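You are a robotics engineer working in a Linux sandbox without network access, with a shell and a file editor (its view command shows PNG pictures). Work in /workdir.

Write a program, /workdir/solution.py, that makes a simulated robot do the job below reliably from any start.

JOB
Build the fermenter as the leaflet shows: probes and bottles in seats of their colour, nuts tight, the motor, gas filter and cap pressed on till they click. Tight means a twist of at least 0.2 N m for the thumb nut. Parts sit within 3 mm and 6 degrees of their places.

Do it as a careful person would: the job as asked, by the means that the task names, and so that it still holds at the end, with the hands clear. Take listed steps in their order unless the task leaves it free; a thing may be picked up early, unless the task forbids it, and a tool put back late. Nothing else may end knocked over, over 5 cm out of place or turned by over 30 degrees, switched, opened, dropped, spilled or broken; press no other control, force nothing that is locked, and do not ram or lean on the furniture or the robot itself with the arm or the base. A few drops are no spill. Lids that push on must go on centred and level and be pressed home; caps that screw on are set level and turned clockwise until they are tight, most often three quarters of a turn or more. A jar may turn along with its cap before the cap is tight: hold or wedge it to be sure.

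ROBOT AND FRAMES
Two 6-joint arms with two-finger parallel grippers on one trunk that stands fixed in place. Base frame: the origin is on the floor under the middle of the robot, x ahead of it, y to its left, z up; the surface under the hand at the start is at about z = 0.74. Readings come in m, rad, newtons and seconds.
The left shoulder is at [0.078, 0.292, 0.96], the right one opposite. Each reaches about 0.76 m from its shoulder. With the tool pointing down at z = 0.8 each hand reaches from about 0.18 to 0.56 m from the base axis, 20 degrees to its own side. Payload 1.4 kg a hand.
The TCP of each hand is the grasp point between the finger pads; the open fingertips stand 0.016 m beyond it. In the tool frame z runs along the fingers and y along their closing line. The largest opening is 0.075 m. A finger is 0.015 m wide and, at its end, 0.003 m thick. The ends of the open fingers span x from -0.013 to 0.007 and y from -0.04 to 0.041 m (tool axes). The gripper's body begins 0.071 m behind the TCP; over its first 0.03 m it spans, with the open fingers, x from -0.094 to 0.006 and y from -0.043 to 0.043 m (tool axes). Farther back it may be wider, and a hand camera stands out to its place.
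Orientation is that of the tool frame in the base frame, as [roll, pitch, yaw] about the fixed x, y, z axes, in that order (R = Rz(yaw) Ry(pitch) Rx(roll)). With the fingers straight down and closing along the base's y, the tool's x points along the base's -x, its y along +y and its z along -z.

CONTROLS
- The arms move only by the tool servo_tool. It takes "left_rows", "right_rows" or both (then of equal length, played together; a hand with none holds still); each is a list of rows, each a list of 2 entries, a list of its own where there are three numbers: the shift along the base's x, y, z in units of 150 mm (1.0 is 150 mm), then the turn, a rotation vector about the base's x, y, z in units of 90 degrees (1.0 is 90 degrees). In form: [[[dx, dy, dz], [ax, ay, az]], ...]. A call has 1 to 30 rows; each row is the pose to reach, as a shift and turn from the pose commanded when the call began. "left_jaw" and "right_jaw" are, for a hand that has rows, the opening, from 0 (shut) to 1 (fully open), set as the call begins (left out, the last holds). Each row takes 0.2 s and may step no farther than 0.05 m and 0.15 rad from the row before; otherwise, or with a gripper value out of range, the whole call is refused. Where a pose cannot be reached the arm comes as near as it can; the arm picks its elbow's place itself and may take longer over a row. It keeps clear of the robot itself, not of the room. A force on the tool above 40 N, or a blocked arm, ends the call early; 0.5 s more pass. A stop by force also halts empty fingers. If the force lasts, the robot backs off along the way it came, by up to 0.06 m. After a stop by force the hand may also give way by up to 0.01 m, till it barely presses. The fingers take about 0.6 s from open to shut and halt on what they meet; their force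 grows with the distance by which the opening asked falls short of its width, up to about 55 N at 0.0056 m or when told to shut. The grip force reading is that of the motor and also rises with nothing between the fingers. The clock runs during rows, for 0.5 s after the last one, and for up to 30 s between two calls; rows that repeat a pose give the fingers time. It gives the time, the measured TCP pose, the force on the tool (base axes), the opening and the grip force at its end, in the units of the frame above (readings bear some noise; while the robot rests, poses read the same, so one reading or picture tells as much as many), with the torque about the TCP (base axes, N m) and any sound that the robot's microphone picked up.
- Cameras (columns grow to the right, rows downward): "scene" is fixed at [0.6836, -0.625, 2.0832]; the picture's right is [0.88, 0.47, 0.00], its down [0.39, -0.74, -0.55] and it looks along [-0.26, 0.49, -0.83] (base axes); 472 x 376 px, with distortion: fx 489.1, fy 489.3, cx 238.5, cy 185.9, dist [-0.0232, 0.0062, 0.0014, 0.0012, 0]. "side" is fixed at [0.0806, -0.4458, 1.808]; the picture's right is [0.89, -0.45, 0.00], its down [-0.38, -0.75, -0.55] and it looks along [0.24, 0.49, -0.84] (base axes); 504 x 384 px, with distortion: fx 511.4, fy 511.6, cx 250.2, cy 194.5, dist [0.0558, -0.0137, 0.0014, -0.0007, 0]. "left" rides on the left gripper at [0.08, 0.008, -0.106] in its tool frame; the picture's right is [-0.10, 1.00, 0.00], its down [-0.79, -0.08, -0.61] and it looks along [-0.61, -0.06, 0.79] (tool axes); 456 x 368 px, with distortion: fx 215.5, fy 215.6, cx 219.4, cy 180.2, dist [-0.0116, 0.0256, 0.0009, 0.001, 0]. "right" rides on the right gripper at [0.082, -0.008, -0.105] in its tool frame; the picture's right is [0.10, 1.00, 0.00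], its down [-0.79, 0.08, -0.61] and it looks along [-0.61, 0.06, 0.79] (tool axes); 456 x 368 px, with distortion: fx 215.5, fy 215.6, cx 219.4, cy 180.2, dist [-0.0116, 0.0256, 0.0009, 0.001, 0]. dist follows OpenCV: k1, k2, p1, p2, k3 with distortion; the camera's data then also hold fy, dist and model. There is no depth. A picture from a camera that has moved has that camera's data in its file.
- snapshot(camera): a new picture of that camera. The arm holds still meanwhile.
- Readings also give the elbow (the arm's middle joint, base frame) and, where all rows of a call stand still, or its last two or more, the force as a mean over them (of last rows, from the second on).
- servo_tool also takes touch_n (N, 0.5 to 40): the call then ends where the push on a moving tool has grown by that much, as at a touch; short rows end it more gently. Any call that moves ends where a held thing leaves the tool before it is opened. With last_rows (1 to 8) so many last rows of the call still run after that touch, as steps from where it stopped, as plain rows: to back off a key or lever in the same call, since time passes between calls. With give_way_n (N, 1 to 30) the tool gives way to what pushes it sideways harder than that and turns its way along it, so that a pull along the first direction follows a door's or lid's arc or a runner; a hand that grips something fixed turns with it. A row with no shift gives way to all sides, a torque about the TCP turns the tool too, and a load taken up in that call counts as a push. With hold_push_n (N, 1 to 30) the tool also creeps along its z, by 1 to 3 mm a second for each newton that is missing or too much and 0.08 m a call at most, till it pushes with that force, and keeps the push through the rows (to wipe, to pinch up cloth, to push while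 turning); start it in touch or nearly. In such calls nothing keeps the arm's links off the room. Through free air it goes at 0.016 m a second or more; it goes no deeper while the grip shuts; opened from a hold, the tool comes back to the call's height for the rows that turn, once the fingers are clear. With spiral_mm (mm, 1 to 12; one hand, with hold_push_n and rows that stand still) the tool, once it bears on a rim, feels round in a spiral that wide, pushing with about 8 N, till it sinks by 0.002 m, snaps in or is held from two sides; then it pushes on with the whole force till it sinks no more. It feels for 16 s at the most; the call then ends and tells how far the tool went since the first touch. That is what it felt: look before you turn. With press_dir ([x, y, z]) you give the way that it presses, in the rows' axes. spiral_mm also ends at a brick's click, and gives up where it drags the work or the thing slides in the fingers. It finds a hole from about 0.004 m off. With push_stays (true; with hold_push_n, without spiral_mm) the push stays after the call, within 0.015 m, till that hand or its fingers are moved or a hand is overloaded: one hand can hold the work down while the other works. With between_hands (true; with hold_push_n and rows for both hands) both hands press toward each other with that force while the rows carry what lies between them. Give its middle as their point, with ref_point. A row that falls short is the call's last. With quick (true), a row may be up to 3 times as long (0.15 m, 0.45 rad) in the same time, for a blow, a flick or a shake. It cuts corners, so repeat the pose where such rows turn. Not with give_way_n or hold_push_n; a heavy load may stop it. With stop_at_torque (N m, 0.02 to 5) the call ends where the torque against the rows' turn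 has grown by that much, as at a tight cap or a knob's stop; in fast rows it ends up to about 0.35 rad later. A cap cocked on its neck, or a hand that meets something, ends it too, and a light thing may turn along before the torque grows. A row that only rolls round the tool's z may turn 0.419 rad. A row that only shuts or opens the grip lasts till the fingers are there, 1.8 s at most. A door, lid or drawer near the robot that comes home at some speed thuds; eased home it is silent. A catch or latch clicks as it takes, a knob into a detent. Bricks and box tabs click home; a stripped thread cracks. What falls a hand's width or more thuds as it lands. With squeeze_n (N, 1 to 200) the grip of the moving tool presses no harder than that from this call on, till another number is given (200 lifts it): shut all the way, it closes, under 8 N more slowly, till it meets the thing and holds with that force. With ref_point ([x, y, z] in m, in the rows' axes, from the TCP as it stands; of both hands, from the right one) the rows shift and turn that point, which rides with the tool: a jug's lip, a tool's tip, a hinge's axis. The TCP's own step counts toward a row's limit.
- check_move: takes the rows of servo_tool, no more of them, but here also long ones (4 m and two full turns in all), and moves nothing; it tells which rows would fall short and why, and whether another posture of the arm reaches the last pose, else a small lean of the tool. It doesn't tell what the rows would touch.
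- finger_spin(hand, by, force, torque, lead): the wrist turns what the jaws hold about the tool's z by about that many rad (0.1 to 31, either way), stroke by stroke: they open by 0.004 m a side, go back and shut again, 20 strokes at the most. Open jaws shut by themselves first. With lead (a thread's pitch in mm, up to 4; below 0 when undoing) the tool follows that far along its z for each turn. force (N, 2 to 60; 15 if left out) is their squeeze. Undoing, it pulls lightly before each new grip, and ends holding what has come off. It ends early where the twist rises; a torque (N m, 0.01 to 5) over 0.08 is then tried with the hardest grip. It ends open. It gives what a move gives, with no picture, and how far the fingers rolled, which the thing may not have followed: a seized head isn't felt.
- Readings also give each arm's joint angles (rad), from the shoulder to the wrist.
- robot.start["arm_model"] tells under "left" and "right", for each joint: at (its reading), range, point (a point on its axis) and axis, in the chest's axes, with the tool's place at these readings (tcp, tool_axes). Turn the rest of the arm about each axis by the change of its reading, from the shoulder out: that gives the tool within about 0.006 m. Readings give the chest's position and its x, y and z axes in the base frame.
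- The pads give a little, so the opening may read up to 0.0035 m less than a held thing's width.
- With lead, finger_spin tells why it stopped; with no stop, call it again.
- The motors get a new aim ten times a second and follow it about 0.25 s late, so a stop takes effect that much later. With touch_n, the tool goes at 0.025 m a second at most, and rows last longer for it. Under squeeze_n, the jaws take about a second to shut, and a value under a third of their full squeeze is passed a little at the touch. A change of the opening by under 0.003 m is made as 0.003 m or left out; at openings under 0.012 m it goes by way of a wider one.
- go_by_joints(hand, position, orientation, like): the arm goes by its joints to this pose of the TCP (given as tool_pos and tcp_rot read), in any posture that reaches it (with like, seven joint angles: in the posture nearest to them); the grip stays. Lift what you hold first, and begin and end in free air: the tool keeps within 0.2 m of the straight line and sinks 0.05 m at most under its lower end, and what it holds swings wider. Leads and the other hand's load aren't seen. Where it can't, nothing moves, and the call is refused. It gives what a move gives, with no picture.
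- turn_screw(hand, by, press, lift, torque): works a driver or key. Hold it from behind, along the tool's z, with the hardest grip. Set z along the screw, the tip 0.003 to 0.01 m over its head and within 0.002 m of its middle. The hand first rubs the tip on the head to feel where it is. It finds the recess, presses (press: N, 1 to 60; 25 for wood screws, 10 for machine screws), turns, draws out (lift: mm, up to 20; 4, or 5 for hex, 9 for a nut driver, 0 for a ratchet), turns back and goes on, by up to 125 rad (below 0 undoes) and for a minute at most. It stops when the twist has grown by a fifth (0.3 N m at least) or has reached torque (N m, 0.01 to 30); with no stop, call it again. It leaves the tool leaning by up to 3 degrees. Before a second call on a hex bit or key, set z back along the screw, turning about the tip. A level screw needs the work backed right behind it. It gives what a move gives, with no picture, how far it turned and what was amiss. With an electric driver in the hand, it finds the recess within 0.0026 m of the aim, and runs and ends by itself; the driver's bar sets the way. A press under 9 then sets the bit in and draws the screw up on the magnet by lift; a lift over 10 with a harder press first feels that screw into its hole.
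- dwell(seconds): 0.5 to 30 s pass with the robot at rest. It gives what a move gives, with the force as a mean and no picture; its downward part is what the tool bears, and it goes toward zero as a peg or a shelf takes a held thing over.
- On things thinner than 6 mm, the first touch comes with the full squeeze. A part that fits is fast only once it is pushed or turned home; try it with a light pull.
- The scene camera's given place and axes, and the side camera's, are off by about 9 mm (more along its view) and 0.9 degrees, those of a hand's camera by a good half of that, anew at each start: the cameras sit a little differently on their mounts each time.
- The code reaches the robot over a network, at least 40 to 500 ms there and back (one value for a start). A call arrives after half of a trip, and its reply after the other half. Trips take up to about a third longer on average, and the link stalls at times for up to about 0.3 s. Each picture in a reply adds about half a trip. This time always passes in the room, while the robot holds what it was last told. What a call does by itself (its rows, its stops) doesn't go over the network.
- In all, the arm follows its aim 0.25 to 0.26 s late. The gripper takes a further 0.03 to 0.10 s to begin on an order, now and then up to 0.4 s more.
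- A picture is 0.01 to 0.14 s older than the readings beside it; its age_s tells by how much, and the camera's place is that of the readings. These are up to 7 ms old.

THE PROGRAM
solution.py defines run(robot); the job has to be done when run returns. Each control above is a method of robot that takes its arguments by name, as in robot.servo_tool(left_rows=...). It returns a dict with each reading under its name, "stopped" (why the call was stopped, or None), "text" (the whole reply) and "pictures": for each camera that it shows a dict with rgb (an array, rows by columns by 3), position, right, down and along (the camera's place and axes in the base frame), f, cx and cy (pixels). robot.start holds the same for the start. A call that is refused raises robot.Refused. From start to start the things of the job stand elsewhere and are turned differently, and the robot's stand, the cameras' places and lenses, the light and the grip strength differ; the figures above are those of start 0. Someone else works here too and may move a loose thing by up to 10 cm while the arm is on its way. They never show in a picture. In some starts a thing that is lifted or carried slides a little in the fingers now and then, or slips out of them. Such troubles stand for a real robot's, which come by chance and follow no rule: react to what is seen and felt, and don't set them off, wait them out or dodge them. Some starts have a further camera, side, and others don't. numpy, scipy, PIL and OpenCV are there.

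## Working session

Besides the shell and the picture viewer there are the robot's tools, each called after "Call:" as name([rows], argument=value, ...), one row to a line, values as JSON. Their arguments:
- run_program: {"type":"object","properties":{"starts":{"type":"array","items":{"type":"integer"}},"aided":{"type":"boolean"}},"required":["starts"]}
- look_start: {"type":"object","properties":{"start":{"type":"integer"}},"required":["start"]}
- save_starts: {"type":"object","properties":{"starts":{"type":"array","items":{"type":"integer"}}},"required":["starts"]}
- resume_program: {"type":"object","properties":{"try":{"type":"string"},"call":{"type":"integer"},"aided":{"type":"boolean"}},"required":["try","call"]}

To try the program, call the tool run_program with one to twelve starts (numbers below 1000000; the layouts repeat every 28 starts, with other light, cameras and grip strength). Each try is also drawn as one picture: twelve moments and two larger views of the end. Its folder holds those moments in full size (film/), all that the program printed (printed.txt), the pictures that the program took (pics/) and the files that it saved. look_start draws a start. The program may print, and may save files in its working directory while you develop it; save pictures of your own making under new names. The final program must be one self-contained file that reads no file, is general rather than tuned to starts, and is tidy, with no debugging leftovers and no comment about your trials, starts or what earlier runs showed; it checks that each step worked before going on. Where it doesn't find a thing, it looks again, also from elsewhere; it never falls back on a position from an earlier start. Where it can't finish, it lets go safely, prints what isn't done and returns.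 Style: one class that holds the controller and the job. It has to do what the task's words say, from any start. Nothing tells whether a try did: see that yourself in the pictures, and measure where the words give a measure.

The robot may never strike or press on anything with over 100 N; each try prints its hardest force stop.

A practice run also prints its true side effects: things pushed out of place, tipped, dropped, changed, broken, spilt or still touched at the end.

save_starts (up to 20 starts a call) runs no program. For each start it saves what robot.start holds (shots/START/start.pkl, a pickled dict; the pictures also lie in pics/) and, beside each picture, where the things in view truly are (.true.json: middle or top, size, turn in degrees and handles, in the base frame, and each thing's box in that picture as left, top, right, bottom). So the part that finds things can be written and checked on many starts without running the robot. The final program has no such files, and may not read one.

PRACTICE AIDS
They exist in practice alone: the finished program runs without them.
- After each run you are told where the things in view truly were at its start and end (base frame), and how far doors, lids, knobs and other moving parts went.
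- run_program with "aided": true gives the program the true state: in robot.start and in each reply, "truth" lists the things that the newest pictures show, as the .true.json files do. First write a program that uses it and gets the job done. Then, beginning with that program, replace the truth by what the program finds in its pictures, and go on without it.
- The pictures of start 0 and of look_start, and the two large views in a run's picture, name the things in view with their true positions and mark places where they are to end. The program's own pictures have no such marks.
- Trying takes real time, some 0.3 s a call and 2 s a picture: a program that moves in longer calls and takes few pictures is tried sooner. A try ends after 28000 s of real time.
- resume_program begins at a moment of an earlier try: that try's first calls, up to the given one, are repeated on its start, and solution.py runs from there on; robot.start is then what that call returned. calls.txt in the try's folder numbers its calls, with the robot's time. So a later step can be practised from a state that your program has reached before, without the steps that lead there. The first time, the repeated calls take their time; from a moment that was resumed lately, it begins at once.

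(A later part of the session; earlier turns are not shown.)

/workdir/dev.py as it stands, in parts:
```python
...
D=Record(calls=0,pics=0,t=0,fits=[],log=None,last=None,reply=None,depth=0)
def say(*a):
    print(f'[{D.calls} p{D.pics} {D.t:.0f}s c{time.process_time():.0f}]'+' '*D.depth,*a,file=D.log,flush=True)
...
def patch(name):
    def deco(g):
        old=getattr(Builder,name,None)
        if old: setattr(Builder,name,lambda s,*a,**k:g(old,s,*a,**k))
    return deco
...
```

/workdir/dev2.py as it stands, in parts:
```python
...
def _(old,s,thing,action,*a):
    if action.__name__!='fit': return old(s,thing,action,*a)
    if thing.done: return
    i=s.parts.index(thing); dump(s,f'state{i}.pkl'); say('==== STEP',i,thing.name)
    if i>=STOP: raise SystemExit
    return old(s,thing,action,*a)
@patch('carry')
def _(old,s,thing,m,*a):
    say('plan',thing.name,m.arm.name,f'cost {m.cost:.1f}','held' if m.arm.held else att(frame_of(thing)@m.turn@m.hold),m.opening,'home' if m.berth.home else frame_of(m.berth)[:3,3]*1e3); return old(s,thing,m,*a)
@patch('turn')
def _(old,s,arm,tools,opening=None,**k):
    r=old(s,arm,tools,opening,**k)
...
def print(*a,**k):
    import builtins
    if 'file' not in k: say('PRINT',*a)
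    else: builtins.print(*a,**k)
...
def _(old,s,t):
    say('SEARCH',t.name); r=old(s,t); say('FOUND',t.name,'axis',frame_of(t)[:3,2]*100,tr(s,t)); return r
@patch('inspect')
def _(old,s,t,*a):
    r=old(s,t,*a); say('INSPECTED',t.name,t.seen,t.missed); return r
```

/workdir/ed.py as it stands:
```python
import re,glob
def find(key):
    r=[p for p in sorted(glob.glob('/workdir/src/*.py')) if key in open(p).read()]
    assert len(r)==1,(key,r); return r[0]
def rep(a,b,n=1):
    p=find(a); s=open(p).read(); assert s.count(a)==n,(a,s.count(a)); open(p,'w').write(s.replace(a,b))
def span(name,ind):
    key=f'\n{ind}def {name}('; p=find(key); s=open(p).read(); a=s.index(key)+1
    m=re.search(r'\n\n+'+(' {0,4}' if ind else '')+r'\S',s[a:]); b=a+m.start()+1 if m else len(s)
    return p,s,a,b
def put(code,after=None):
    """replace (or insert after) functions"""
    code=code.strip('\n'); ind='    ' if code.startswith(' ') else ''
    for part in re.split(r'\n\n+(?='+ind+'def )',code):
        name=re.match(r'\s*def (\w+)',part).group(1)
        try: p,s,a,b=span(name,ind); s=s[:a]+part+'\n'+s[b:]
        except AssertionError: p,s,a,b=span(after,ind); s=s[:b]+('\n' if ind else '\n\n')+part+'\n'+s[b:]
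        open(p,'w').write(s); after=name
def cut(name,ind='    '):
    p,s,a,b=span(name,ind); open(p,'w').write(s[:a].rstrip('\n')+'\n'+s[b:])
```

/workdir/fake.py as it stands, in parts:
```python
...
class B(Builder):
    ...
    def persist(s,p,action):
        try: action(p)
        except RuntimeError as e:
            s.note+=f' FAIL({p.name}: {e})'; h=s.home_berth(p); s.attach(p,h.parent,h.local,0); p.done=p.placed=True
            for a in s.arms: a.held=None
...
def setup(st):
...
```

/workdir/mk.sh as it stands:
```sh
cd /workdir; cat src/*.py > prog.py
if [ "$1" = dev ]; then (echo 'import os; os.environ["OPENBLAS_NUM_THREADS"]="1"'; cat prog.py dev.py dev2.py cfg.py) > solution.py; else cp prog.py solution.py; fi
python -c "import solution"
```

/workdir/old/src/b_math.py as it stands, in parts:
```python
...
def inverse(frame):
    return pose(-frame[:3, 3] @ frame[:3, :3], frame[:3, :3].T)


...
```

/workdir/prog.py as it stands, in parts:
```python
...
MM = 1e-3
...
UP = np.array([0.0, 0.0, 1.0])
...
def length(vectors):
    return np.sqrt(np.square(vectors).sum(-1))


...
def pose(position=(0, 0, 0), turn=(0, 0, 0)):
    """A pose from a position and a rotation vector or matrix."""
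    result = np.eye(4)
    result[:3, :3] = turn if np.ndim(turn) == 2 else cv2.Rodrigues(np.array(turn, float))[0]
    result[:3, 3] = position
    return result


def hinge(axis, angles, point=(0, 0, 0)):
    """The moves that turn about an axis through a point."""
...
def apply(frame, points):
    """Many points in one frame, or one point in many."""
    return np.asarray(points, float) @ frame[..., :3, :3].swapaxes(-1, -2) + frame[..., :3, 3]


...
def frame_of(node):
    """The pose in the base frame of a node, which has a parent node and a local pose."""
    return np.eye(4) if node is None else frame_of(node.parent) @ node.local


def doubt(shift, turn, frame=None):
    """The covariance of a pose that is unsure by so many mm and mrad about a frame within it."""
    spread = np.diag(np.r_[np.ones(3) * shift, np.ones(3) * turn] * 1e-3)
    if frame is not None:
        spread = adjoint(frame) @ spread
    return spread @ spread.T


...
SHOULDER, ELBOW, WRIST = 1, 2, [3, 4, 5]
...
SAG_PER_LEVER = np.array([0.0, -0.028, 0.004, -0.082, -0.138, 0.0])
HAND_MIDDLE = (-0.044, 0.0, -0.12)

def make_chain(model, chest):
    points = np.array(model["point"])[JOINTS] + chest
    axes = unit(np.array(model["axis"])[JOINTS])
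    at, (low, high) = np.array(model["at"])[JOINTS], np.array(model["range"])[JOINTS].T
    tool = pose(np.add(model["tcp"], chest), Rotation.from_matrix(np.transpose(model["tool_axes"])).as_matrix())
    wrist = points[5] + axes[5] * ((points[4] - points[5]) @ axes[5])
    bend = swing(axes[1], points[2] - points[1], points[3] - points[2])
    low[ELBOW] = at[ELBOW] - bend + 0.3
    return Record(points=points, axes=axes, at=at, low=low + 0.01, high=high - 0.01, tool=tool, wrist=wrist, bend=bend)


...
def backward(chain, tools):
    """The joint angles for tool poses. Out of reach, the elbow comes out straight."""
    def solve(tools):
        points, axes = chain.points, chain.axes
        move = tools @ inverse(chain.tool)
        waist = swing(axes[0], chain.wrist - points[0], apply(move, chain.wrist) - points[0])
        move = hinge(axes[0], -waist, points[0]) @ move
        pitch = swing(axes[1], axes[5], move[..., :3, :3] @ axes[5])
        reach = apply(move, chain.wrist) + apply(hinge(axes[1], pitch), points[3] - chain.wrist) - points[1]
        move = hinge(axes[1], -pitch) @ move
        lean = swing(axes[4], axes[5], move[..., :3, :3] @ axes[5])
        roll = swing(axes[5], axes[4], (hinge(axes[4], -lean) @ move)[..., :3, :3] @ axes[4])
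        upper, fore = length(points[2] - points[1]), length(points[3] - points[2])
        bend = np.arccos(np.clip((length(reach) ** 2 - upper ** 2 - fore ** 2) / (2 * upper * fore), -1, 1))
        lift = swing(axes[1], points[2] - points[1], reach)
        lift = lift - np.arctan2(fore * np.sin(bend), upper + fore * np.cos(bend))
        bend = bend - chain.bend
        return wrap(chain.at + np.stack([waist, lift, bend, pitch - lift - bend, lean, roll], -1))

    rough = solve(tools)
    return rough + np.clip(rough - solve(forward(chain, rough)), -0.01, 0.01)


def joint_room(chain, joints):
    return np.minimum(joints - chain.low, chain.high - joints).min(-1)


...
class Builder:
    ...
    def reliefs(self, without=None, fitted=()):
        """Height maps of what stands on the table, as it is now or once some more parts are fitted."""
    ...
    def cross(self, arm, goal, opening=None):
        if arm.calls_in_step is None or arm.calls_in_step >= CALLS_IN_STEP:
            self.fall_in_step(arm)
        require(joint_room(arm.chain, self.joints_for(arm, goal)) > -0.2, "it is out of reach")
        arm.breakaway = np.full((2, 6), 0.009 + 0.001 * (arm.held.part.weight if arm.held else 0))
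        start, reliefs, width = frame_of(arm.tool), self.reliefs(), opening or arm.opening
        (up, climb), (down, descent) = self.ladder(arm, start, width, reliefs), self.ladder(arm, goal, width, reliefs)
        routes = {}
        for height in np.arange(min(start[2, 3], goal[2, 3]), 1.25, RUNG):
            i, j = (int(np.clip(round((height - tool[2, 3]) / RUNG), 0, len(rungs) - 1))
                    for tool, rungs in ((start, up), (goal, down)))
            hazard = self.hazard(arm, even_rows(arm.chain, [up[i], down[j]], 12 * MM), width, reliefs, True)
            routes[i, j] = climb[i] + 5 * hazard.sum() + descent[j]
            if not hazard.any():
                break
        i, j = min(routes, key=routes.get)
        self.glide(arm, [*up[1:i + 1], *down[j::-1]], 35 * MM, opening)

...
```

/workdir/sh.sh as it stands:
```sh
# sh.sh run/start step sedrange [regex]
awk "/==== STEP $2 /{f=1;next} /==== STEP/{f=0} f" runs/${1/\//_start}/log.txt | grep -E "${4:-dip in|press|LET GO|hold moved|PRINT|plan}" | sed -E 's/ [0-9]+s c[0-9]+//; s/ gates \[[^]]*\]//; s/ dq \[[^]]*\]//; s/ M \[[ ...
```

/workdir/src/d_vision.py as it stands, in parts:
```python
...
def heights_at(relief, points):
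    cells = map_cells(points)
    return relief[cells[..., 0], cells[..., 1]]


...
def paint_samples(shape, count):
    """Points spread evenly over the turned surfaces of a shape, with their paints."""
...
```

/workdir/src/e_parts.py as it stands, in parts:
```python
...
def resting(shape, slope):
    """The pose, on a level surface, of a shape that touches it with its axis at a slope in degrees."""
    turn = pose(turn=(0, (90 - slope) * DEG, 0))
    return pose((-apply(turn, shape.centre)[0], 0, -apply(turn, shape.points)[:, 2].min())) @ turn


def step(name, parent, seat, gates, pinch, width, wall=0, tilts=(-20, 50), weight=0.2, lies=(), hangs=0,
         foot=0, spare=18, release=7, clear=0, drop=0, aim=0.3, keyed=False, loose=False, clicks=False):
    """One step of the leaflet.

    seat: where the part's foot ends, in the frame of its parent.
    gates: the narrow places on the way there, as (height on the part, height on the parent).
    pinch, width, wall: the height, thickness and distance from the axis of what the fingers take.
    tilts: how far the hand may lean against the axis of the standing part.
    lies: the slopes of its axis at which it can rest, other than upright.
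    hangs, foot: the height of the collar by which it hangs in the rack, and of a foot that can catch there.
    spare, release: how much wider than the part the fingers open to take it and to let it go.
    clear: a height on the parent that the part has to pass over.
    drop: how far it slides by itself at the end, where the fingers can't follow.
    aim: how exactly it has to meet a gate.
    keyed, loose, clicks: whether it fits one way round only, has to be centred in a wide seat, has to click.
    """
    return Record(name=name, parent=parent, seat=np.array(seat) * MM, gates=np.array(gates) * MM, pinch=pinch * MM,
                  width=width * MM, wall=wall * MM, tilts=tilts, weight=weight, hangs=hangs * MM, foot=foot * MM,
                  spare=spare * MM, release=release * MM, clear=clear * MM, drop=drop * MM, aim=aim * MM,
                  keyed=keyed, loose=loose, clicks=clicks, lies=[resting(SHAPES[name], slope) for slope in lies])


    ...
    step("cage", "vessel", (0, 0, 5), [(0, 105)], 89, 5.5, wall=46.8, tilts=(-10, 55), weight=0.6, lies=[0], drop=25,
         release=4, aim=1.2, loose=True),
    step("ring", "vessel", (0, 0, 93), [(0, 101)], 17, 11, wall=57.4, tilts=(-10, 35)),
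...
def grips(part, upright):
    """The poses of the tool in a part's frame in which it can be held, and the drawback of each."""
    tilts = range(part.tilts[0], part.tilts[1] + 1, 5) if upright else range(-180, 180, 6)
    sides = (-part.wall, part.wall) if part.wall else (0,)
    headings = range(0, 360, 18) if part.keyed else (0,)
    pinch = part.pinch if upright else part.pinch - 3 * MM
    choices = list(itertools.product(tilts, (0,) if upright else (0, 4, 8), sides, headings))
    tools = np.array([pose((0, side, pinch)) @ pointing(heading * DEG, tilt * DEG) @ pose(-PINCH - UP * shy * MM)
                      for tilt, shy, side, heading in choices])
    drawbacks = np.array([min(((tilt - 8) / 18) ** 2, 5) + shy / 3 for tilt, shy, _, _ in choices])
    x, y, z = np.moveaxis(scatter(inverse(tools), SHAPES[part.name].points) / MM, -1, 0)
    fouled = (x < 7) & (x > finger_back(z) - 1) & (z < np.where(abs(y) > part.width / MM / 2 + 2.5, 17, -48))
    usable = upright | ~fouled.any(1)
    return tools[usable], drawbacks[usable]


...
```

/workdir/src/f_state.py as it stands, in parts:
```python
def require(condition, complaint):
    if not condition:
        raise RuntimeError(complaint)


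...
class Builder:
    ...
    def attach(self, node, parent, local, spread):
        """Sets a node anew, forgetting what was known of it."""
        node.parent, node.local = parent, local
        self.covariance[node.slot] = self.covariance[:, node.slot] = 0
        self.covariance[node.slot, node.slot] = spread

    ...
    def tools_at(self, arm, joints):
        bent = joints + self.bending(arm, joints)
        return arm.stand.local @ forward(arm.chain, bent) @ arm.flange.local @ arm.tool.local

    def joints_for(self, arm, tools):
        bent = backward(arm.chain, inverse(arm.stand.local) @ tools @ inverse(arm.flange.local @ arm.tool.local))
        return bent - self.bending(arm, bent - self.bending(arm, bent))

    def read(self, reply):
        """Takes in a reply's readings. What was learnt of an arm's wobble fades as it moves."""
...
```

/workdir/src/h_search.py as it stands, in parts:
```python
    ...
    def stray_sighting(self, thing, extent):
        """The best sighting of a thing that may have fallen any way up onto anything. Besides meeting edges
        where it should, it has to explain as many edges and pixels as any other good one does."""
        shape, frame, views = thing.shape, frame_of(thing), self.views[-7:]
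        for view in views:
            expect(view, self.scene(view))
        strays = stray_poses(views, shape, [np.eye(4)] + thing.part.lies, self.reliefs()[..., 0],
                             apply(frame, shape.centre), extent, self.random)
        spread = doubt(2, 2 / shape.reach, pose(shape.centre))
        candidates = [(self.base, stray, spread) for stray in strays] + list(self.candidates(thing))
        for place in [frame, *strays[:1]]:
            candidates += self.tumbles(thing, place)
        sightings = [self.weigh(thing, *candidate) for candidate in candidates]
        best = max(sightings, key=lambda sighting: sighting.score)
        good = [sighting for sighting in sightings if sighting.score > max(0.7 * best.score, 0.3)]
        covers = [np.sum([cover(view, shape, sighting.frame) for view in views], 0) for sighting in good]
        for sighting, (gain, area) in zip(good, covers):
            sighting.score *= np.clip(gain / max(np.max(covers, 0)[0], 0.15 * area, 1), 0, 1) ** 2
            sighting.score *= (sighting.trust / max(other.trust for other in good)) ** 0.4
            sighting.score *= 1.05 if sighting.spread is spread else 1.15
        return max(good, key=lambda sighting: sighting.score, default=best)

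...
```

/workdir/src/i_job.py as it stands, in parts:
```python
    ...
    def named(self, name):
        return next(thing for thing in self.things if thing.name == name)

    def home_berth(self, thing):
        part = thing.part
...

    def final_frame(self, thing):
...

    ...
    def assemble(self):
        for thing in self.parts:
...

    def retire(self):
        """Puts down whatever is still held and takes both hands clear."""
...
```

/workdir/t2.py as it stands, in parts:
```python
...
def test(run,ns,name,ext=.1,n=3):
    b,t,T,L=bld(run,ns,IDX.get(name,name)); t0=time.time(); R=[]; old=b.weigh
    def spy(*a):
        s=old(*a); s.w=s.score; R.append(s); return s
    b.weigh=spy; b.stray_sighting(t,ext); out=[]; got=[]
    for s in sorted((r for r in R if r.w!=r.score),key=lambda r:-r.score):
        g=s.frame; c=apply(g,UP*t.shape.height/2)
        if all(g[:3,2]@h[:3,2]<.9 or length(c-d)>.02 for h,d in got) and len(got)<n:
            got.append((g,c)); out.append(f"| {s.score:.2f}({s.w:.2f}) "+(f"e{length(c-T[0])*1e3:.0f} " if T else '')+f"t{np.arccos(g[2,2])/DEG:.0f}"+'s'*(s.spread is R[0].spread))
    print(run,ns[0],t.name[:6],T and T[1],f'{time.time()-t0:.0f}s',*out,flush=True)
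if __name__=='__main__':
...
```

```bash
cd /workdir && cat > e6.py <<'E'
from ed import *
rep('''        spread = doubt(2, 2 / shape.reach, pose(shape.centre))
''','''        if thing.part.reversible:
            strays[strays[:, 2, 2] < 0] @= hinge((1, 0, 0), np.pi, shape.centre)
        spread = doubt(2, 2 / shape.reach, pose(shape.centre))
''')
rep('''strays[strays[:, 2, 2] < 0] @= hinge((1, 0, 0), np.pi, shape.centre)''','''strays = strays @ hinge((1, 0, 0), np.pi * (strays[:, 2, 2] < 0), shape.centre)''')
rep('keyed=False, loose=False, clicks=False):','keyed=False, reversible=False, loose=False,\n         clicks=False):')
rep('''    keyed, loose, clicks: whether it fits one way round only, has to be centred in a wide seat, has to click.''','''    keyed, reversible: whether it fits one way round only, and whether it is the same upside down.
    loose, clicks: whether it has to be centred in a wide seat, and whether it has to click.''')
rep('''keyed=keyed, loose=loose, clicks=clicks, lies=''','''keyed=keyed, reversible=reversible, loose=loose, clicks=clicks,
                  lies=''')
rep('release=4, aim=1.2, loose=True','release=4, aim=1.2, reversible=True, loose=True')
E
python e6.py; ./mk.sh; cat fk.sh; cut -c1-200 fake.py; ./fk.sh "range(28)" 2>&1 | cut -c1-200
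```

```text
cd /workdir; (python fake.py "list($1)[::2]" > /tmp/a.txt 2>&1 &  python fake.py "list($1)[1::2]" > /tmp/b.txt 2>&1; wait); cat /tmp/a.txt /tmp/b.txt | sort -s -n | cut -c1-330
"""offline planner smoke test: fake.py 'range(28)'"""
import os; os.environ["OPENBLAS_NUM_THREADS"]="1"
import sys,pickle,time,traceback
from prog import *
from lay import truth
np.set_printoptions(precision=1,suppress=True,linewidth=200)
TRUE={'vessel':'culture vessel','cage':'baffle cage','ring':'sealing ring','head':'fermenter head','nut':'thumb nut','stirrer':'stirrer','green tube':'green gas tube','black tube':'black sampling tube
LAG=np.array([0.004, 0.018, 0.012, 0.011, 0.011, 0.011])
class Fake:
    class Refused(Exception): pass
    def __init__(s,st):
        s.start=pickle.load(open(f'shots/{st}/start.pkl','rb')); s.ch={h:make_chain(s.start['arm_model'][h],s.start['chest position']) for h in HANDS}
        s.q={h:s.ch[h].at.copy() for h in HANDS}; s.aim=dict(s.q); s.op={h:.075 for h in HANDS}; s.t=0; s.n=0; s.m=0
    def reply(s):
        o=dict(stopped=None,text='click',time_s=s.t); s.n+=1
        for h in HANDS:
            T=forward(s.ch[h],s.q[h]); o.update({h+'_tool_pos':T[:3,3],h+'_tcp_rot':Rotation.from_matrix(T[:3,:3]).as_euler('xyz'),h+'_joint angles':np.insert(s.q[h],2,0),h+'_opening':s.op[h],h+'_ft_f
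        return o
    def go_by_joints(s,hand,position,orientation,like=None):
        s.aim[hand]=backward(s.ch[hand],pose(position,Rotation.from_euler('xyz',orientation).as_matrix())); return s.reply()
    def servo_tool(s,**k):
        for h in HANDS:
            if h+'_rows' in k:
                T0=P=forward(s.ch[h],s.aim[h]); assert 1<=len(k[h+'_rows'])<=30
                for d,w in k[h+'_rows']:
                    T=pose(T0[:3,3]+np.array(d)*.15,pose(turn=np.array(w)*np.pi/2)[:3,:3]@T0[:3,:3]); S=inverse(P)@T; P=T; m=3 if k.get('quick') else 1
                    assert length(S[:3,3])<=.05*m and length(rotation_vector(S))<=.15*m
                    s.aim[h]=backward(s.ch[h],T); s.q[h]=np.clip(s.q[h],s.aim[h]-LAG,s.aim[h]+LAG); s.t+=.2
                if h+'_jaw' in k: s.op[h]=k[h+'_jaw']*.075 or s.width
        s.t+=.8; return s.reply()
class B(Builder):
    pics=0; worst=0
    def look(s,arm,*a,**k):
        s.pics+=1
        for t in s.things: t.seen=True; t.missed=False
    def aims_for(s,arm,joints,ways=0.,push=0.): return joints+ways*LAG
    def press(s,*a): s.clicked=True
    def tighten(s,nuts): pass
    def run_down(s,thing):
        m=s.plan_stroke(thing); s.note+=f'T{m.arm.name[0]}{m.sweep/DEG:.0f}'; thing.local=raised(thing.local,-.0075)
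    def glide(s,arm,path,stride,opening=None,*a,**k):
        if stride>.03:
            R=even_rows(arm.chain,[arm.joints,*path],.01); h=s.hazard(arm,R,(opening or arm.opening),s.reliefs(),True)
            if h.max()>=20: s.note+=f' !{h.max():.0f}[{arm.name[0]} {arm.held and arm.held.name} {h.argmax()}/{len(h)} {s.tools_at(arm,R[h.argmax()])[:3,3]*1e3} op{(opening or arm.opening)*1e3:.0f}]'
        return super().glide(arm,path,stride,opening,*a,**k)
    def carry(s,thing,m):
        s.robot.width=thing.part.width
        if m.cost>SHOW or not m.berth.home: s.note+=f" {thing.name[:3]}{m.arm.name[0].upper()}{np.arccos(-m.hold[2,2])/DEG:.0f}:{m.cost:.0f}{'' if m.berth.home else '>'}"
        return super().carry(thing,m)
    def fish(s,nut):
        s.robot.width=.0176; f=s.plan_fishing(nut); s.note+=f' FISH {f and (f.probe.name,f.move.arm.name,round(f.move.cost),round(f.cost),(frame_of(f.end)-frame_of(nut))[:2,3]*1e3)}'; return super().f
    def search(s,t):
        t.known=True; F=frame_of(t)
        if -.5<F[2,2]<-.1: t.local=inverse(frame_of(t.parent))@pose((*apply(F,t.shape.centre)[:2],.74))@hinge(UP,np.arctan2(F[1,2],F[0,2]))@t.part.lies[0]
    def persist(s,p,action):
        try: action(p)
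        except RuntimeError as e:
            s.note+=f' FAIL({p.name}: {e})'; h=s.home_berth(p); s.attach(p,h.parent,h.local,0); p.done=p.placed=True
            for a in s.arms: a.held=None
SHOW=12
def setup(st):
    b=B(Fake(st)); b.note=''; T=truth(st); B0=np.array([t for t in T if 'yellow' in t['name']][0]['centre'])+(-.10025,.24835,-.09)
    b.base.local=pose(B0); b.attach(b.rack,b.base,pose((.10025,-.24835,0)),0); b.attach(b.leaflet,b.base,pose((.245,.07 if st!=3 and max(t['centre'][0]-B0[0] for t in T if t['centre'][1]>B0[1])<.2 els
    b.base.known=b.rack.known=b.leaflet.known=True
    import glob
    real=glob.glob(f'runs/0[12]?_start{st}/stateA.pkl'); real=real and {t.name:t.local[:3,3] if t.part else t.local for t in pickle.load(open(max(real),'rb'))[0]['things']}
    if real: b.leaflet.local=real['leaflet']
    for p in sorted(b.parts,key=lambda p:p.name in('motor','cap','filter')):
        t=next((t for t in T if t['name']==TRUE.get(p.name)),None)
        if t:
            T.remove(t); F=pose((*t['centre'][:2],t['foot_top_z'][0]))
            if p.name=='head': F=F@hinge(UP,(t['yaw']+90)*DEG)@pose((-.0136,0,0))
            if t['tilt']>45: F=pose((*t['centre'][:2],.74))@hinge(UP,(t['yaw']-90)*DEG)@p.part.lies[0]
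        elif real: F=pose((*(B0+real[p.name])[:2],.74))
        else:
            R=b.reliefs()[...,-1]
            while 1:
                F=pose(B0+b.random.uniform((-.17,-.5,0),(.2,.1,0)))
                if heights_at(R,F[:3,3]+np.array([[.015,0,0],[-.015,0,0],[0,.015,0],[0,-.015,0]])).max()<.741: break
        par=b.rack if F[2,3]>.75 and F[2,2]>.9 else b.base; b.attach(p,par,inverse(frame_of(par))@F,0); p.known=True
    return b
if __name__=='__main__':
  for st in eval(sys.argv[1]):
    b=setup(st); t0=time.time()
    b.assemble()
    print(st,frame_of(b.base)[:2,3]*1e3,f'{b.robot.t:.0f}s {b.robot.n}c {b.pics}p cpu{time.time()-t0:.0f}',b.note,flush=True)
0 [380.8 200.3] 717s 307c 101p cpu18 Tl180Tl180Tl180 conR55:14
Traceback (most recent call last):
  File "/workdir/fake.py", line 84, in <module>
    b=setup(st); t0=time.time()
  File "/workdir/fake.py", line 66, in setup
    real=glob.glob(f'runs/0[12]?_start{st}/stateA.pkl'); real=real and {t.name:t.local[:3,3] if t.part else t.local for t in pickle.load(open(max(real),'rb'))[0]['things']}
                                                                                                                             ~~~~~~~~~~~^^^^^^^^^^^^^^^^^^^^^^
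AttributeError: Can't get attribute 'Refused' on <module '__main__' from '/workdir/fake.py'>
Traceback (most recent call last):
  File "/workdir/fake.py", line 84, in <module>
    b=setup(st); t0=time.time()
  File "/workdir/fake.py", line 66, in setup
    real=glob.glob(f'runs/0[12]?_start{st}/stateA.pkl'); real=real and {t.name:t.local[:3,3] if t.part else t.local for t in pickle.load(open(max(real),'rb'))[0]['things']}
                                                                                                                             ~~~~~~~~~~~^^^^^^^^^^^^^^^^^^^^^^
AttributeError: Can't get attribute 'Refused' on <module '__main__' from '/workdir/fake.py'>
1 [380.8 150.3] 770s 324c 105p cpu22 Tl180Tl180Tl180 conR50:14 capR20:11>
3 [380.8  50.3] 725s 313c 105p cpu17 Tl150Tl180Tl180 filR10:14>
5 [330.8  50.3] 695s 301c 101p cpu14 Tl180Tl180Tr180
```

```bash
cd /workdir && sed -i 's/^LAG=np.array/class Refused(Exception): pass\nimport __main__,prog; __main__.Refused=Refused; sys.modules["solution"]=prog\nLAG=np.array/' fake.py && ./fk.sh "range(28)" 2>&1 | sed -E 's/ \[[^]]*\] [0-9]+s [0-9]+c [0-9]+p cpu[0-9]+//; s/T[lr]180//g' | cut -c1-200
```

```text
0  conR55:14
1  conR50:14 capR20:11>
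2 Tl120 FISH ('yellow probe', 'right', 4, 9, array([ 13.9, -78.8])) !500[r None 0/43 [461.4  13.5 856.1] op36] !500[r None 0/59 [366.4  76.7 863. ] op45] bluR55:13 filR5:13>
3 Tl150 filR10:14>
4  conR35:13 aciR0:8>
5 
6  filR5:12>
7 Tl150 FISH ('black tube', 'right', 7, 18, array([ 47. , -17.1])) nutR35:19> greL55:18 blaR55:15 conR30:22> conL40:14
8  nutR5:7> filR5:13> aciR90:22>
9  conR35:13 filR15:14>
10 Tl150
11 Tl105
12  conR55:14 filR10:14>
13  conR35:13 aciR5:7>
14 
15 Tr165 nutR10:34 stiR78:14 filR10:13>
16 Tl150 greR55:17 bluR45:15 conR25:35> conL45:27 capR0:11> aciR15:8>
17 Tl135 greR45:16 bluR40:14 conR50:15 filR45:23> !500[r None 0/80 [452.1  88.1 975.8] op35]
18  nutL10:7> nutL0:17 conR15:14> filR5:12>
19  nutL5:10>Tl165 filR20:14>
20  conR35:13 aciR15:8>
21 Tl120 !500[r None 0/95 [461.3  13.3 855.9] op45] !500[r None 0/102 [366.8  77.6 863.6] op45] bluR35:13 capR40:13 filR5:12>
22  conR35:13
23 Tl150 aciR35:12>
24 Tl120 !500[r None 0/77 [461.4  13.5 856.3] op45] !500[r None 0/79 [366.7  77.2 863.3] op45] bluR35:13 conR35:13
25 Tl150 aciR15:8>
26  conR20:21> conL40:14
27  nutR10:17> !20[r None 94/97 [192.7  96.6 814.3] op45] conR50:14
```

```bash
cd /workdir && cat > t5.py <<'E'
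from fake import *
b=setup(int(sys.argv[1]))
og=B.glide
def g(s,arm,path,stride,opening=None,*a,**k):
    n=len(s.note); T=frame_of(arm.tool); r=og(s,arm,path,stride,opening,*a,**k)
    if len(s.note)>n: print(s.note[n:],T[:3,3]*1e3,T[:3,2]*100,[f.name for f in traceback.extract_stack()][-6:-1],[t.name for t in s.parts if t.placed][-1:])
    return r
B.glide=g; b.assemble()
E
python t5.py 21
```

```text
 !500[r None 0/95 [461.3  13.3 855.9] op45] [460.9  13.1 848.2] [  9.1  15.2 -98.4] ['carry', 'carry', 'take', 'travel', 'cross'] ['nut']
 !500[r None 0/102 [366.8  77.6 863.6] op45] [366.6  77.3 856. ] [  8.    3.9 -99.6] ['carry', 'carry', 'take', 'travel', 'cross'] ['nut']
```

```bash
cd /workdir && cat > t5.py <<'E'
from fake import *
b=setup(int(sys.argv[1]))
og=B.play
def g(s,arm,*a,**k):
    r=og(s,arm,*a,**k); T=frame_of(arm.tool)
    if s.parts[3].placed and not s.parts[5].placed and arm.name=='right': print(T[:3,3]*1e3,T[:3,2]*100,arm.joints*100,[f.name for f in traceback.extract_stack()][-4:-1])
    return r
B.play=g; b.assemble()
E
python t5.py 21 | head -22
```

```text
[ 437.1 -167.8  797.2] [ 49.9   0.1 -86.6] [ 38.   44.2 209.5   9.8 175.8  33.5] ['cross', 'glide', 'glide']
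[ 436.9 -167.1  760.2] [ 49.9   0.2 -86.6] [ 38.2  54.7 212.4  -3.6 175.8  33.5] ['slide', 'glide', 'glide']
[ 436.9 -167.1  760.2] [ 49.9   0.2 -86.6] [ 38.2  54.7 212.4  -3.6 175.8  33.5] ['carry', 'take', 'set_jaws']
[ 437.1 -167.   790.3] [ 50.    0.2 -86.6] [ 38.2  46.1 210.2   7.2 175.8  33.5] ['slide', 'glide', 'glide']
[506.   47.1 924.6] [ 35.5  35.1 -86.7] [ 65.3  93.7  69.5  97.3 150.5 -11.5] ['cross', 'glide', 'glide']
[505.3  46.6 913.6] [ 34.1  34.1 -87.6] [ 65.3  95.7  69.5  97.3 150.5 -11.5] ['<genexpr>', 'enter', 'dip']
[506.7  47.6 914.1] [ 34.6  34.4 -87.3] [ 65.3  95.7  69.5  96.5 150.5 -11.5] ['<genexpr>', 'enter', 'steer']
[506.5  47.8 914.1] [ 34.5  34.5 -87.3] [ 65.3  95.7  69.5  96.5 150.3 -11.5] ['<genexpr>', 'enter', 'steer']
[505.6  47.1 901.7] [ 32.9  33.3 -88.4] [ 65.3  98.   69.5  96.5 150.3 -11.5] ['<genexpr>', 'enter', 'dip']
[505.6  47.1 901.7] [ 32.9  33.3 -88.4] [ 65.3  98.   69.5  96.5 150.3 -11.5] ['put', 'let_go', 'set_jaws']
[460.9  13.1 848.2] [  9.1  15.2 -98.4] [ 65.3 113.7  56.2 126.3 150.3 -11.5] ['slide', 'glide', 'glide']
[ 414.7 -445.8  797.5] [ 40.9 -10.4 -90.7] [-40.6  42.8 208.8  18.1 150.6 -12.8] ['cross', 'glide', 'glide']
[ 414.5 -447.3  760.6] [ 40.9 -10.8 -90.6] [-40.8  53.1 212.    4.4 150.9 -13.3] ['slide', 'glide', 'glide']
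[ 414.5 -447.3  760.6] [ 40.9 -10.8 -90.6] [-40.8  53.1 212.    4.4 150.9 -13.3] ['carry', 'take', 'set_jaws']
[ 414.7 -447.4  790.6] [ 41.  -10.8 -90.6] [-40.8  44.7 209.6  15.4 150.9 -13.3] ['slide', 'glide', 'glide']
[402.8 119.7 925. ] [ 30.1  29.7 -90.6] [ 89.4  91.8  70.4 106.8 162.    9.9] ['cross', 'glide', 'glide']
[402.2 119.  914. ] [ 28.9  28.2 -91.5] [ 89.4  93.9  70.4 106.8 162.    9.9] ['<genexpr>', 'enter', 'dip']
[402.1 121.4 914.4] [ 28.6  29.4 -91.2] [ 89.4  93.9  70.4 106.  160.8   9.9] ['<genexpr>', 'enter', 'steer']
[401.4 120.5 902. ] [ 27.2  27.7 -92.1] [ 89.4  96.3  70.4 106.  160.8   9.9] ['<genexpr>', 'enter', 'dip']
[401.4 120.5 902. ] [ 27.2  27.7 -92.1] [ 89.4  96.3  70.4 106.  160.8   9.9] ['put', 'let_go', 'set_jaws']
```

```bash
cd /workdir && cat > e7.py <<'E'
from ed import *
rep('''Out of reach, the elbow comes out straight."""''','''Out of reach, the elbow comes out at its limit."""''')
rep('''        bend = np.arccos(np.clip((length(reach) ** 2 - upper ** 2 - fore ** 2) / (2 * upper * fore), -1, 1))
''','''        cosine = (length(reach) ** 2 - upper ** 2 - fore ** 2) / (2 * upper * fore)
        bend = np.arccos(np.clip(cosine, -1, np.cos(LEAST_BEND)))
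''')
rep('at[ELBOW] - bend + 0.3','at[ELBOW] - bend + LEAST_BEND')
rep('''HAND_MIDDLE = (''','''LEAST_BEND = 0.3
HAND_MIDDLE = (''')
rep('''        require(joint_room(arm.chain, self.joints_for(arm, goal)) > -0.2, "it is out of reach")
''','''        nearest = self.tools_at(arm, np.clip(self.joints_for(arm, goal), arm.chain.low, arm.chain.high))
        require(length((nearest - goal)[:3, 3]) < 25 * MM, "it is out of reach")
''')
E
python e7.py; ./mk.sh; cat > t6.py <<'E'
"""planner test for dropped things"""
from fake import *
import fake
fake.SHOW=0
name,slope,N=sys.argv[1],float(sys.argv[2]),int(sys.argv[3]); rs=np.random.default_rng(1); out=[]
for st in rs.permutation(28)[:N]:
    b=setup(st); t=b.named(name); i=b.parts.index(t)
    for p in b.parts[:i]: h=b.home_berth(p); b.attach(p,h.parent,h.local,0); p.done=p.placed=True
    R=b.reliefs(t)[...,0]; a=frame_of(t)[:3,3]; z=b.final_frame(t)[:3,3]
    while 1:
        c=a+(z-a)*rs.uniform()+rs.normal(0,.06,3); F=pose((*c[:2],heights_at(R,c)))@hinge(UP,rs.uniform(0,7))@resting(t.shape,slope); H=heights_at(R,apply(F,np.vstack([t.shape.skin,paint_samples(t.shape,40)[0]])))
        if np.ptp(H)<.002 and c[0]>.19 and H.max()<.76: break
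    b.attach(t,b.base,inverse(frame_of(b.base))@F,0); t0=time.time(); b.persist(t,b.bring_home)
    print(st,(F[:3,3]*1e3).round(),re.sub(name[:3]+r'|\[.*?\] op\d+\]','',b.note) if (re:=__import__('re')) else '',f'{time.time()-t0:.0f}s',flush=True)
E
(python t6.py nut -90 6; python t6.py "acid bottle" 0 8; python t6.py cage 0 4)> o1.txt 2>&1 & (python t6.py "blue probe" 2.2 6;python t6.py vessel 0 4; python t6.py vial 0 4; python t6.py motor 0 4); wait; cat o1.txt
```

```text
3 [ 409. -223.  745.]  R114:32> R66:14 4s
1 [ 353. -123.  745.]  L90:25> L66:9 5s
24 [ 328. -117.  745.]  L126:26> L78:8 4s
26 [363. -14. 745.]  L108:30> L66:9 4s
21 [ 369. -102.  745.]  L114:24> L78:8 6s
20 [290. -44. 745.]  L120:24> L66:8 5s
3 [525.   4. 751.]  L66:20 5s
1 [241.  19. 751.]  R48:17 8s
24 [277. -45. 751.]  L120:40> R60:10 5s
26 [307. -43. 751.]  R66:11 2s
3 [ 275. -152.  760.]  R84:11 2s
1 [ 311. -170.  760.]  R78:7 2s
24 [325.  87. 760.]  L66:7 2s
26 [221. 164. 760.]  FAIL(or: no arm can bring it to its place) 0s
3 [ 365. -244.  759.]  R162:79> !501 L18:6 9s
1 [543. 118. 759.]  L156:36> L36:6 8s
24 [ 594. -112.  759.]  FISH None FAIL(: no hand can get at it) 11s
26 [437.  90. 773.]  FISH None FAIL(: no hand can get at it) 4s
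21 [ 426. -102.  759.]  FISH ('yellow probe', 'right', 1, 15, array([-120.,    0.])) L156:32> R30:4 31s
20 [230. -82. 759.]  R150:35> R36:5 10s
3 [571. 135. 758.]  L102:28> L72:9 4s
1 [324.  -1. 758.]  R72:21> L5:1 9s
24 [ 332. -194.  758.]  L78:20 5s
26 [247.  17. 758.]  L78:22 4s
21 [ 411. -180.  758.]  R60:19> L5:0 10s
20 [520.  37. 758.]  L66:8 2s
7 [600. 265. 758.]  L72:9 2s
11 [590. -45. 758.]  R108:30> L54:10 4s
Traceback (most recent call last):
  File "/workdir/t6.py", line 13, in <module>
    b.attach(t,b.base,inverse(frame_of(b.base))@F,0); t0=time.time(); b.persist(t,b.bring_home)
                                                                      ~~~~~~~~~^^^^^^^^^^^^^^^^
  File "/workdir/fake.py", line 58, in persist
    try: action(p)
         ~~~~~~^^^
  File "/workdir/prog.py", line 2029, in bring_home
    move = self.plan(thing)
  File "/workdir/prog.py", line 1593, in plan
    takings, uprightness = self.takings_from_rest(thing, reliefs), frame_of(thing)[2, 2]
                           ~~~~~~~~~~~~~~~~~~~~~~^^^^^^^^^^^^^^^^
  File "/workdir/prog.py", line 1575, in takings_from_rest
    roomy = self.takings(*place)
  File "/workdir/prog.py", line 1565, in takings
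    costs = np.array([self.handling_costs(arm, frame @ turns, holds, rise, opening, reliefs) for arm in self.arms])
                      ~~~~~~~~~~~~~~~~~~~^^^^^^^^^^^^^^^^^^^^^^^^^^^^^^^^^^^^^^^^^^^^^^^^^^^
  File "/workdir/prog.py", line 1538, in handling_costs
    return costs.reshape(len(holds), -1)
           ~~~~~~~~~~~~~^^^^^^^^^^^^^^^^
ValueError: cannot reshape array of size 0 into shape (0,newaxis)Traceback (most recent call last):
  File "/workdir/t6.py", line 13, in <module>
    b.attach(t,b.base,inverse(frame_of(b.base))@F,0); t0=time.time(); b.persist(t,b.bring_home)
                                                                      ~~~~~~~~~^^^^^^^^^^^^^^^^
  File "/workdir/fake.py", line 58, in persist
    try: action(p)
         ~~~~~~^^^
  File "/workdir/prog.py", line 2029, in bring_home
    move = self.plan(thing)
  File "/workdir/prog.py", line 1593, in plan
    takings, uprightness = self.takings_from_rest(thing, reliefs), frame_of(thing)[2, 2]
                           ~~~~~~~~~~~~~~~~~~~~~~^^^^^^^^^^^^^^^^
  File "/workdir/prog.py", line 1575, in takings_from_rest
    roomy = self.takings(*place)
  File "/workdir/prog.py", line 1565, in takings
    costs = np.array([self.handling_costs(arm, frame @ turns, holds, rise, opening, reliefs) for arm in self.arms])
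                      ~~~~~~~~~~~~~~~~~~~^^^^^^^^^^^^^^^^^^^^^^^^^^^^^^^^^^^^^^^^^^^^^^^^^^^
  File "/workdir/prog.py", line 1538, in handling_costs
    return costs.reshape(len(holds), -1)
           ~~~~~~~~~~~~~^^^^^^^^^^^^^^^^
ValueError: cannot reshape array of size 0 into shape (0,newaxis)
```

```bash
cd /workdir && cat > e8.py <<'E'
from ed import *
rep('''    tilts = range(part.tilts[0], part.tilts[1] + 1, 5) if upright''','''    upright = upright or part.wall > 0
    tilts = range(part.tilts[0], part.tilts[1] + 1, 5) if upright''')
E
python e8.py; cat > cfg.py <<'E'
STOP=19; TMAX=3200
DROPS={56:{0:.0,4:.5,9:.0}}
def after(s): pass
def before(s): pass
@patch('bring')
def _(old,s,arm,berth,*a):
    D.drop=DROPS.get(D.start,{}).pop(s.parts.index(arm.held),None) if berth.home else None
    return old(s,arm,berth,*a)
D.drop=None
@patch('play')
def _(old,s,arm,aims,*a,**k):
    if D.drop is None or not arm.held: return old(s,arm,aims,*a,**k)
    n=max(int(D.drop*(len(aims)-3)),1); D.drop=None; say('INJECT',arm.held.name,n,len(aims))
    old(s,arm,aims[:n]); old(s,arm,aims[n:n+3],arm.opening+.005); old(s,arm,[arm.aim]*5,0)
    raise RuntimeError('injected slip')
E
sed -i 's/^STOP=19/STOP=1/' cfg.py; ./mk.sh dev; python t6.py vessel 0 3 & python t6.py cage 0 3; wait
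```

```text
3 [606. 353. 790.]  L55:7 1s
3 [479. 347. 798.]  L40:7 2s
1 [567. 314. 790.]  FAIL(e: no arm can bring it to its place) 0s
1 [615. 309. 798.]  FAIL(sel: no arm can bring it to its place) 0s
24 [580. 320. 790.]  L55:11 2s
24 [509. 195. 798.]  L40:31 2s
```

Call:
run_program(starts=[56], aided=true)

```text
start 56: the program ran to its end; ended at 208 s after 79 calls; force stops 0; side effects: none; picture: runs/023_start56/film.png
truly, at the start (base frame, m): culture vessel middle [0.447, 0.425, 0.792], turned -85.0 degrees; baffle cage middle [0.528, 0.635, 0.784], turned 178.0 degrees; sealing ring middle [0.282, 0.447, 0.748], turned -102.0 degrees; fermenter head middle [0.351, 0.723, 0.755], turned 177.0 degrees; stirrer middle [0.256, -0.122, 0.812], turned 76.0 degrees; blue acidity probe middle [0.481, -0.138, 0.83], turned -90.0 degrees; yellow temperature probe middle [0.481, -0.048, 0.83], turned -90.0 degrees; black sampling tube middle [0.481, -0.228, 0.823], turned -90.0 degrees; green gas tube middle [0.481, -0.093, 0.827], turned -90.0 degrees; red condenser middle [0.481, -0.183, 0.886], turned -90.0 degrees; acid bottle middle [0.394, -0.255, 0.778], turned -55.0 degrees; alkali bottle middle [0.347, -0.189, 0.778], turned -173.0 degrees; inoculum vial middle [0.3, -0.053, 0.772], turned -94.0 degrees; thumb nut middle [0.389, -0.009, 0.749], turned -164.0 degrees; thumb nut middle [0.273, -0.011, 0.749], turned 180.0 degrees; thumb nut middle [0.219, -0.237, 0.749], turned -95.0 degrees
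truly, at the end (base frame, m): culture vessel middle [0.381, 0.199, 0.807], turned -123.0 degrees; baffle cage middle [0.528, 0.635, 0.784], turned 178.0 degrees; sealing ring middle [0.282, 0.447, 0.748], turned -102.0 degrees; fermenter head middle [0.351, 0.723, 0.755], turned 177.0 degrees; stirrer middle [0.256, -0.122, 0.812], turned 76.0 degrees; blue acidity probe middle [0.481, -0.138, 0.83], turned -90.0 degrees; yellow temperature probe middle [0.481, -0.048, 0.83], turned -90.0 degrees; black sampling tube middle [0.481, -0.228, 0.823], turned -90.0 degrees; green gas tube middle [0.481, -0.093, 0.827], turned -90.0 degrees; red condenser middle [0.481, -0.183, 0.886], turned -90.0 degrees; acid bottle middle [0.394, -0.255, 0.778], turned -55.0 degrees; alkali bottle middle [0.347, -0.189, 0.778], turned -173.0 degrees; inoculum vial middle [0.3, -0.053, 0.772], turned -94.0 degrees; thumb nut middle [0.389, -0.009, 0.749], turned -164.0 degrees; thumb nut middle [0.273, -0.011, 0.749], turned 180.0 degrees; thumb nut middle [0.219, -0.237, 0.749], turned -95.0 degrees
```

```bash
cd /workdir; bash sh.sh 023/56 0 p "INJ|PRINT|FOUND|locate|plan|LET|dip in|press|slide|EXC" 130; tail -2 runs/023_start56/log.txt
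```

```text
[31 p13] plan vessel left cost 0.6 [416.6 470.9 841.6] tilt 10 hd 30 0.024 home
[34 p14] slide err [ 0.8 0.5 -0. ] op 24.0 F [1.3 1.7 0.3]
[36 p14] slide err [-1.7 -0.7 0.9] op 6.0 F [-2. 0.1 -4.7]
[38 p15] INJECT vessel 1 18
[41 p15] PRINT vessel: injected slip
[48 p18] locate vessel True 0.94(0.83)@442,423,t0 0.92(0.84)@442,423,t0 0.87(0.84)@442,423,t0 err [-5. -1.7 0.5]
[52 p20] locate vessel True 0.92(0.82)@442,423,t0 0.91(0.82)@442,423,t0 0.89(0.81)@442,423,t0 err [-5.2 -1.6 0.6]
[52 p20] FOUND vessel axis [ 0. 0. 100.] TRUE [ 61.3 223.7 52. ]
[52 p20] plan vessel left cost 0.6 [411.3 469.8 841.6] tilt 10 hd 30 0.024 home
[55 p21] slide err [0.6 1.1 0.3] op 24.0 F [-0.5 -0.3 0.3]
[59 p21] slide err [-1.6 -0.5 -0. ] op 6.0 F [ 0.7 1.6 -3.7]
[64 p23] slide err [-1.9 -0.9 -1.6] op 5.6 F [-0.7 -0.7 -4.4]
[65 p23] dip in berth [-6. -0.9 29.5] axis [28.4 -1.1] want 4.6 op 5.6 F [-1.5 0.9 -4.7]
[71 p24] dip in berth [-3. 0.1 19.7] axis [22.5 -6.8] want 6.2 op 5.6 F [-1.2 0.3 -2.7]
[72 p24] slide err [-0.7 -0.8 -1.3] op 5.6 F [ 0. 0.3 -4.7]
[74 p25] slide err [-0.1 -0. 1.1] op 5.6 F [ 0.1 0.4 -4. ]
[76 p25] press (3.5,) False in berth [ 0.2 -0.2 1.2] axis [-2.4 -1.9] op 5.6 F [-0.1 -0.7 1.3]
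[78 p25] slide err [ 0.1 -0.1 0.2] op 12.4 F [ 2.6 -0.5 0.7]
[79 p26] LET GO vessel True in berth [-0.3 -0.4 1.3] axis [-1.2 1.1] TRUE [ 0.3 -1.3 67. ]
[79 p26 207s c61] ==== STEP 1 cage
[79 p26 207s c61] END mem 282
```

```bash
cd /workdir && python - <<'E'
s=open('cfg.py').read()
s=s.replace('STOP=1;','STOP=19;').replace("DROPS={56:{0:.0,4:.5,9:.0}}","DROPS={57:{6:.5,16:.5},59:{5:0,10:.6},60:{11:0,14:.5},62:{6:1,17:1},67:{12:.5,18:.5},68:{2:.5,13:.3},71:{15:.7},75:{3:.4,9:1},78:{7:.5,16:0},82:{8:.3,15:1}}")
open('cfg.py','w').write(s)
s=open('dev2.py').read()
s=s.replace("""    if i>=STOP: raise SystemExit
    return old(s,thing,action,*a)""","""    if i>=STOP: raise SystemExit
    D.t0=D.t
    try: return old(s,thing,action,*a)
    except (RuntimeError,TimeoutError) as e:
        say('PRINT GAVE UP',thing.name)
        if i<4: raise SystemExit
        D.t0=1e9; s.retire()""")
s=s.replace("say('SEARCH',t.name);","say('SEARCH',t.name)\n    if D.t-getattr(D,'t0',1e9)>500: raise TimeoutError\n   ")
open('dev2.py','w').write(s)
E
./mk.sh dev
```

```text
(no output)
```

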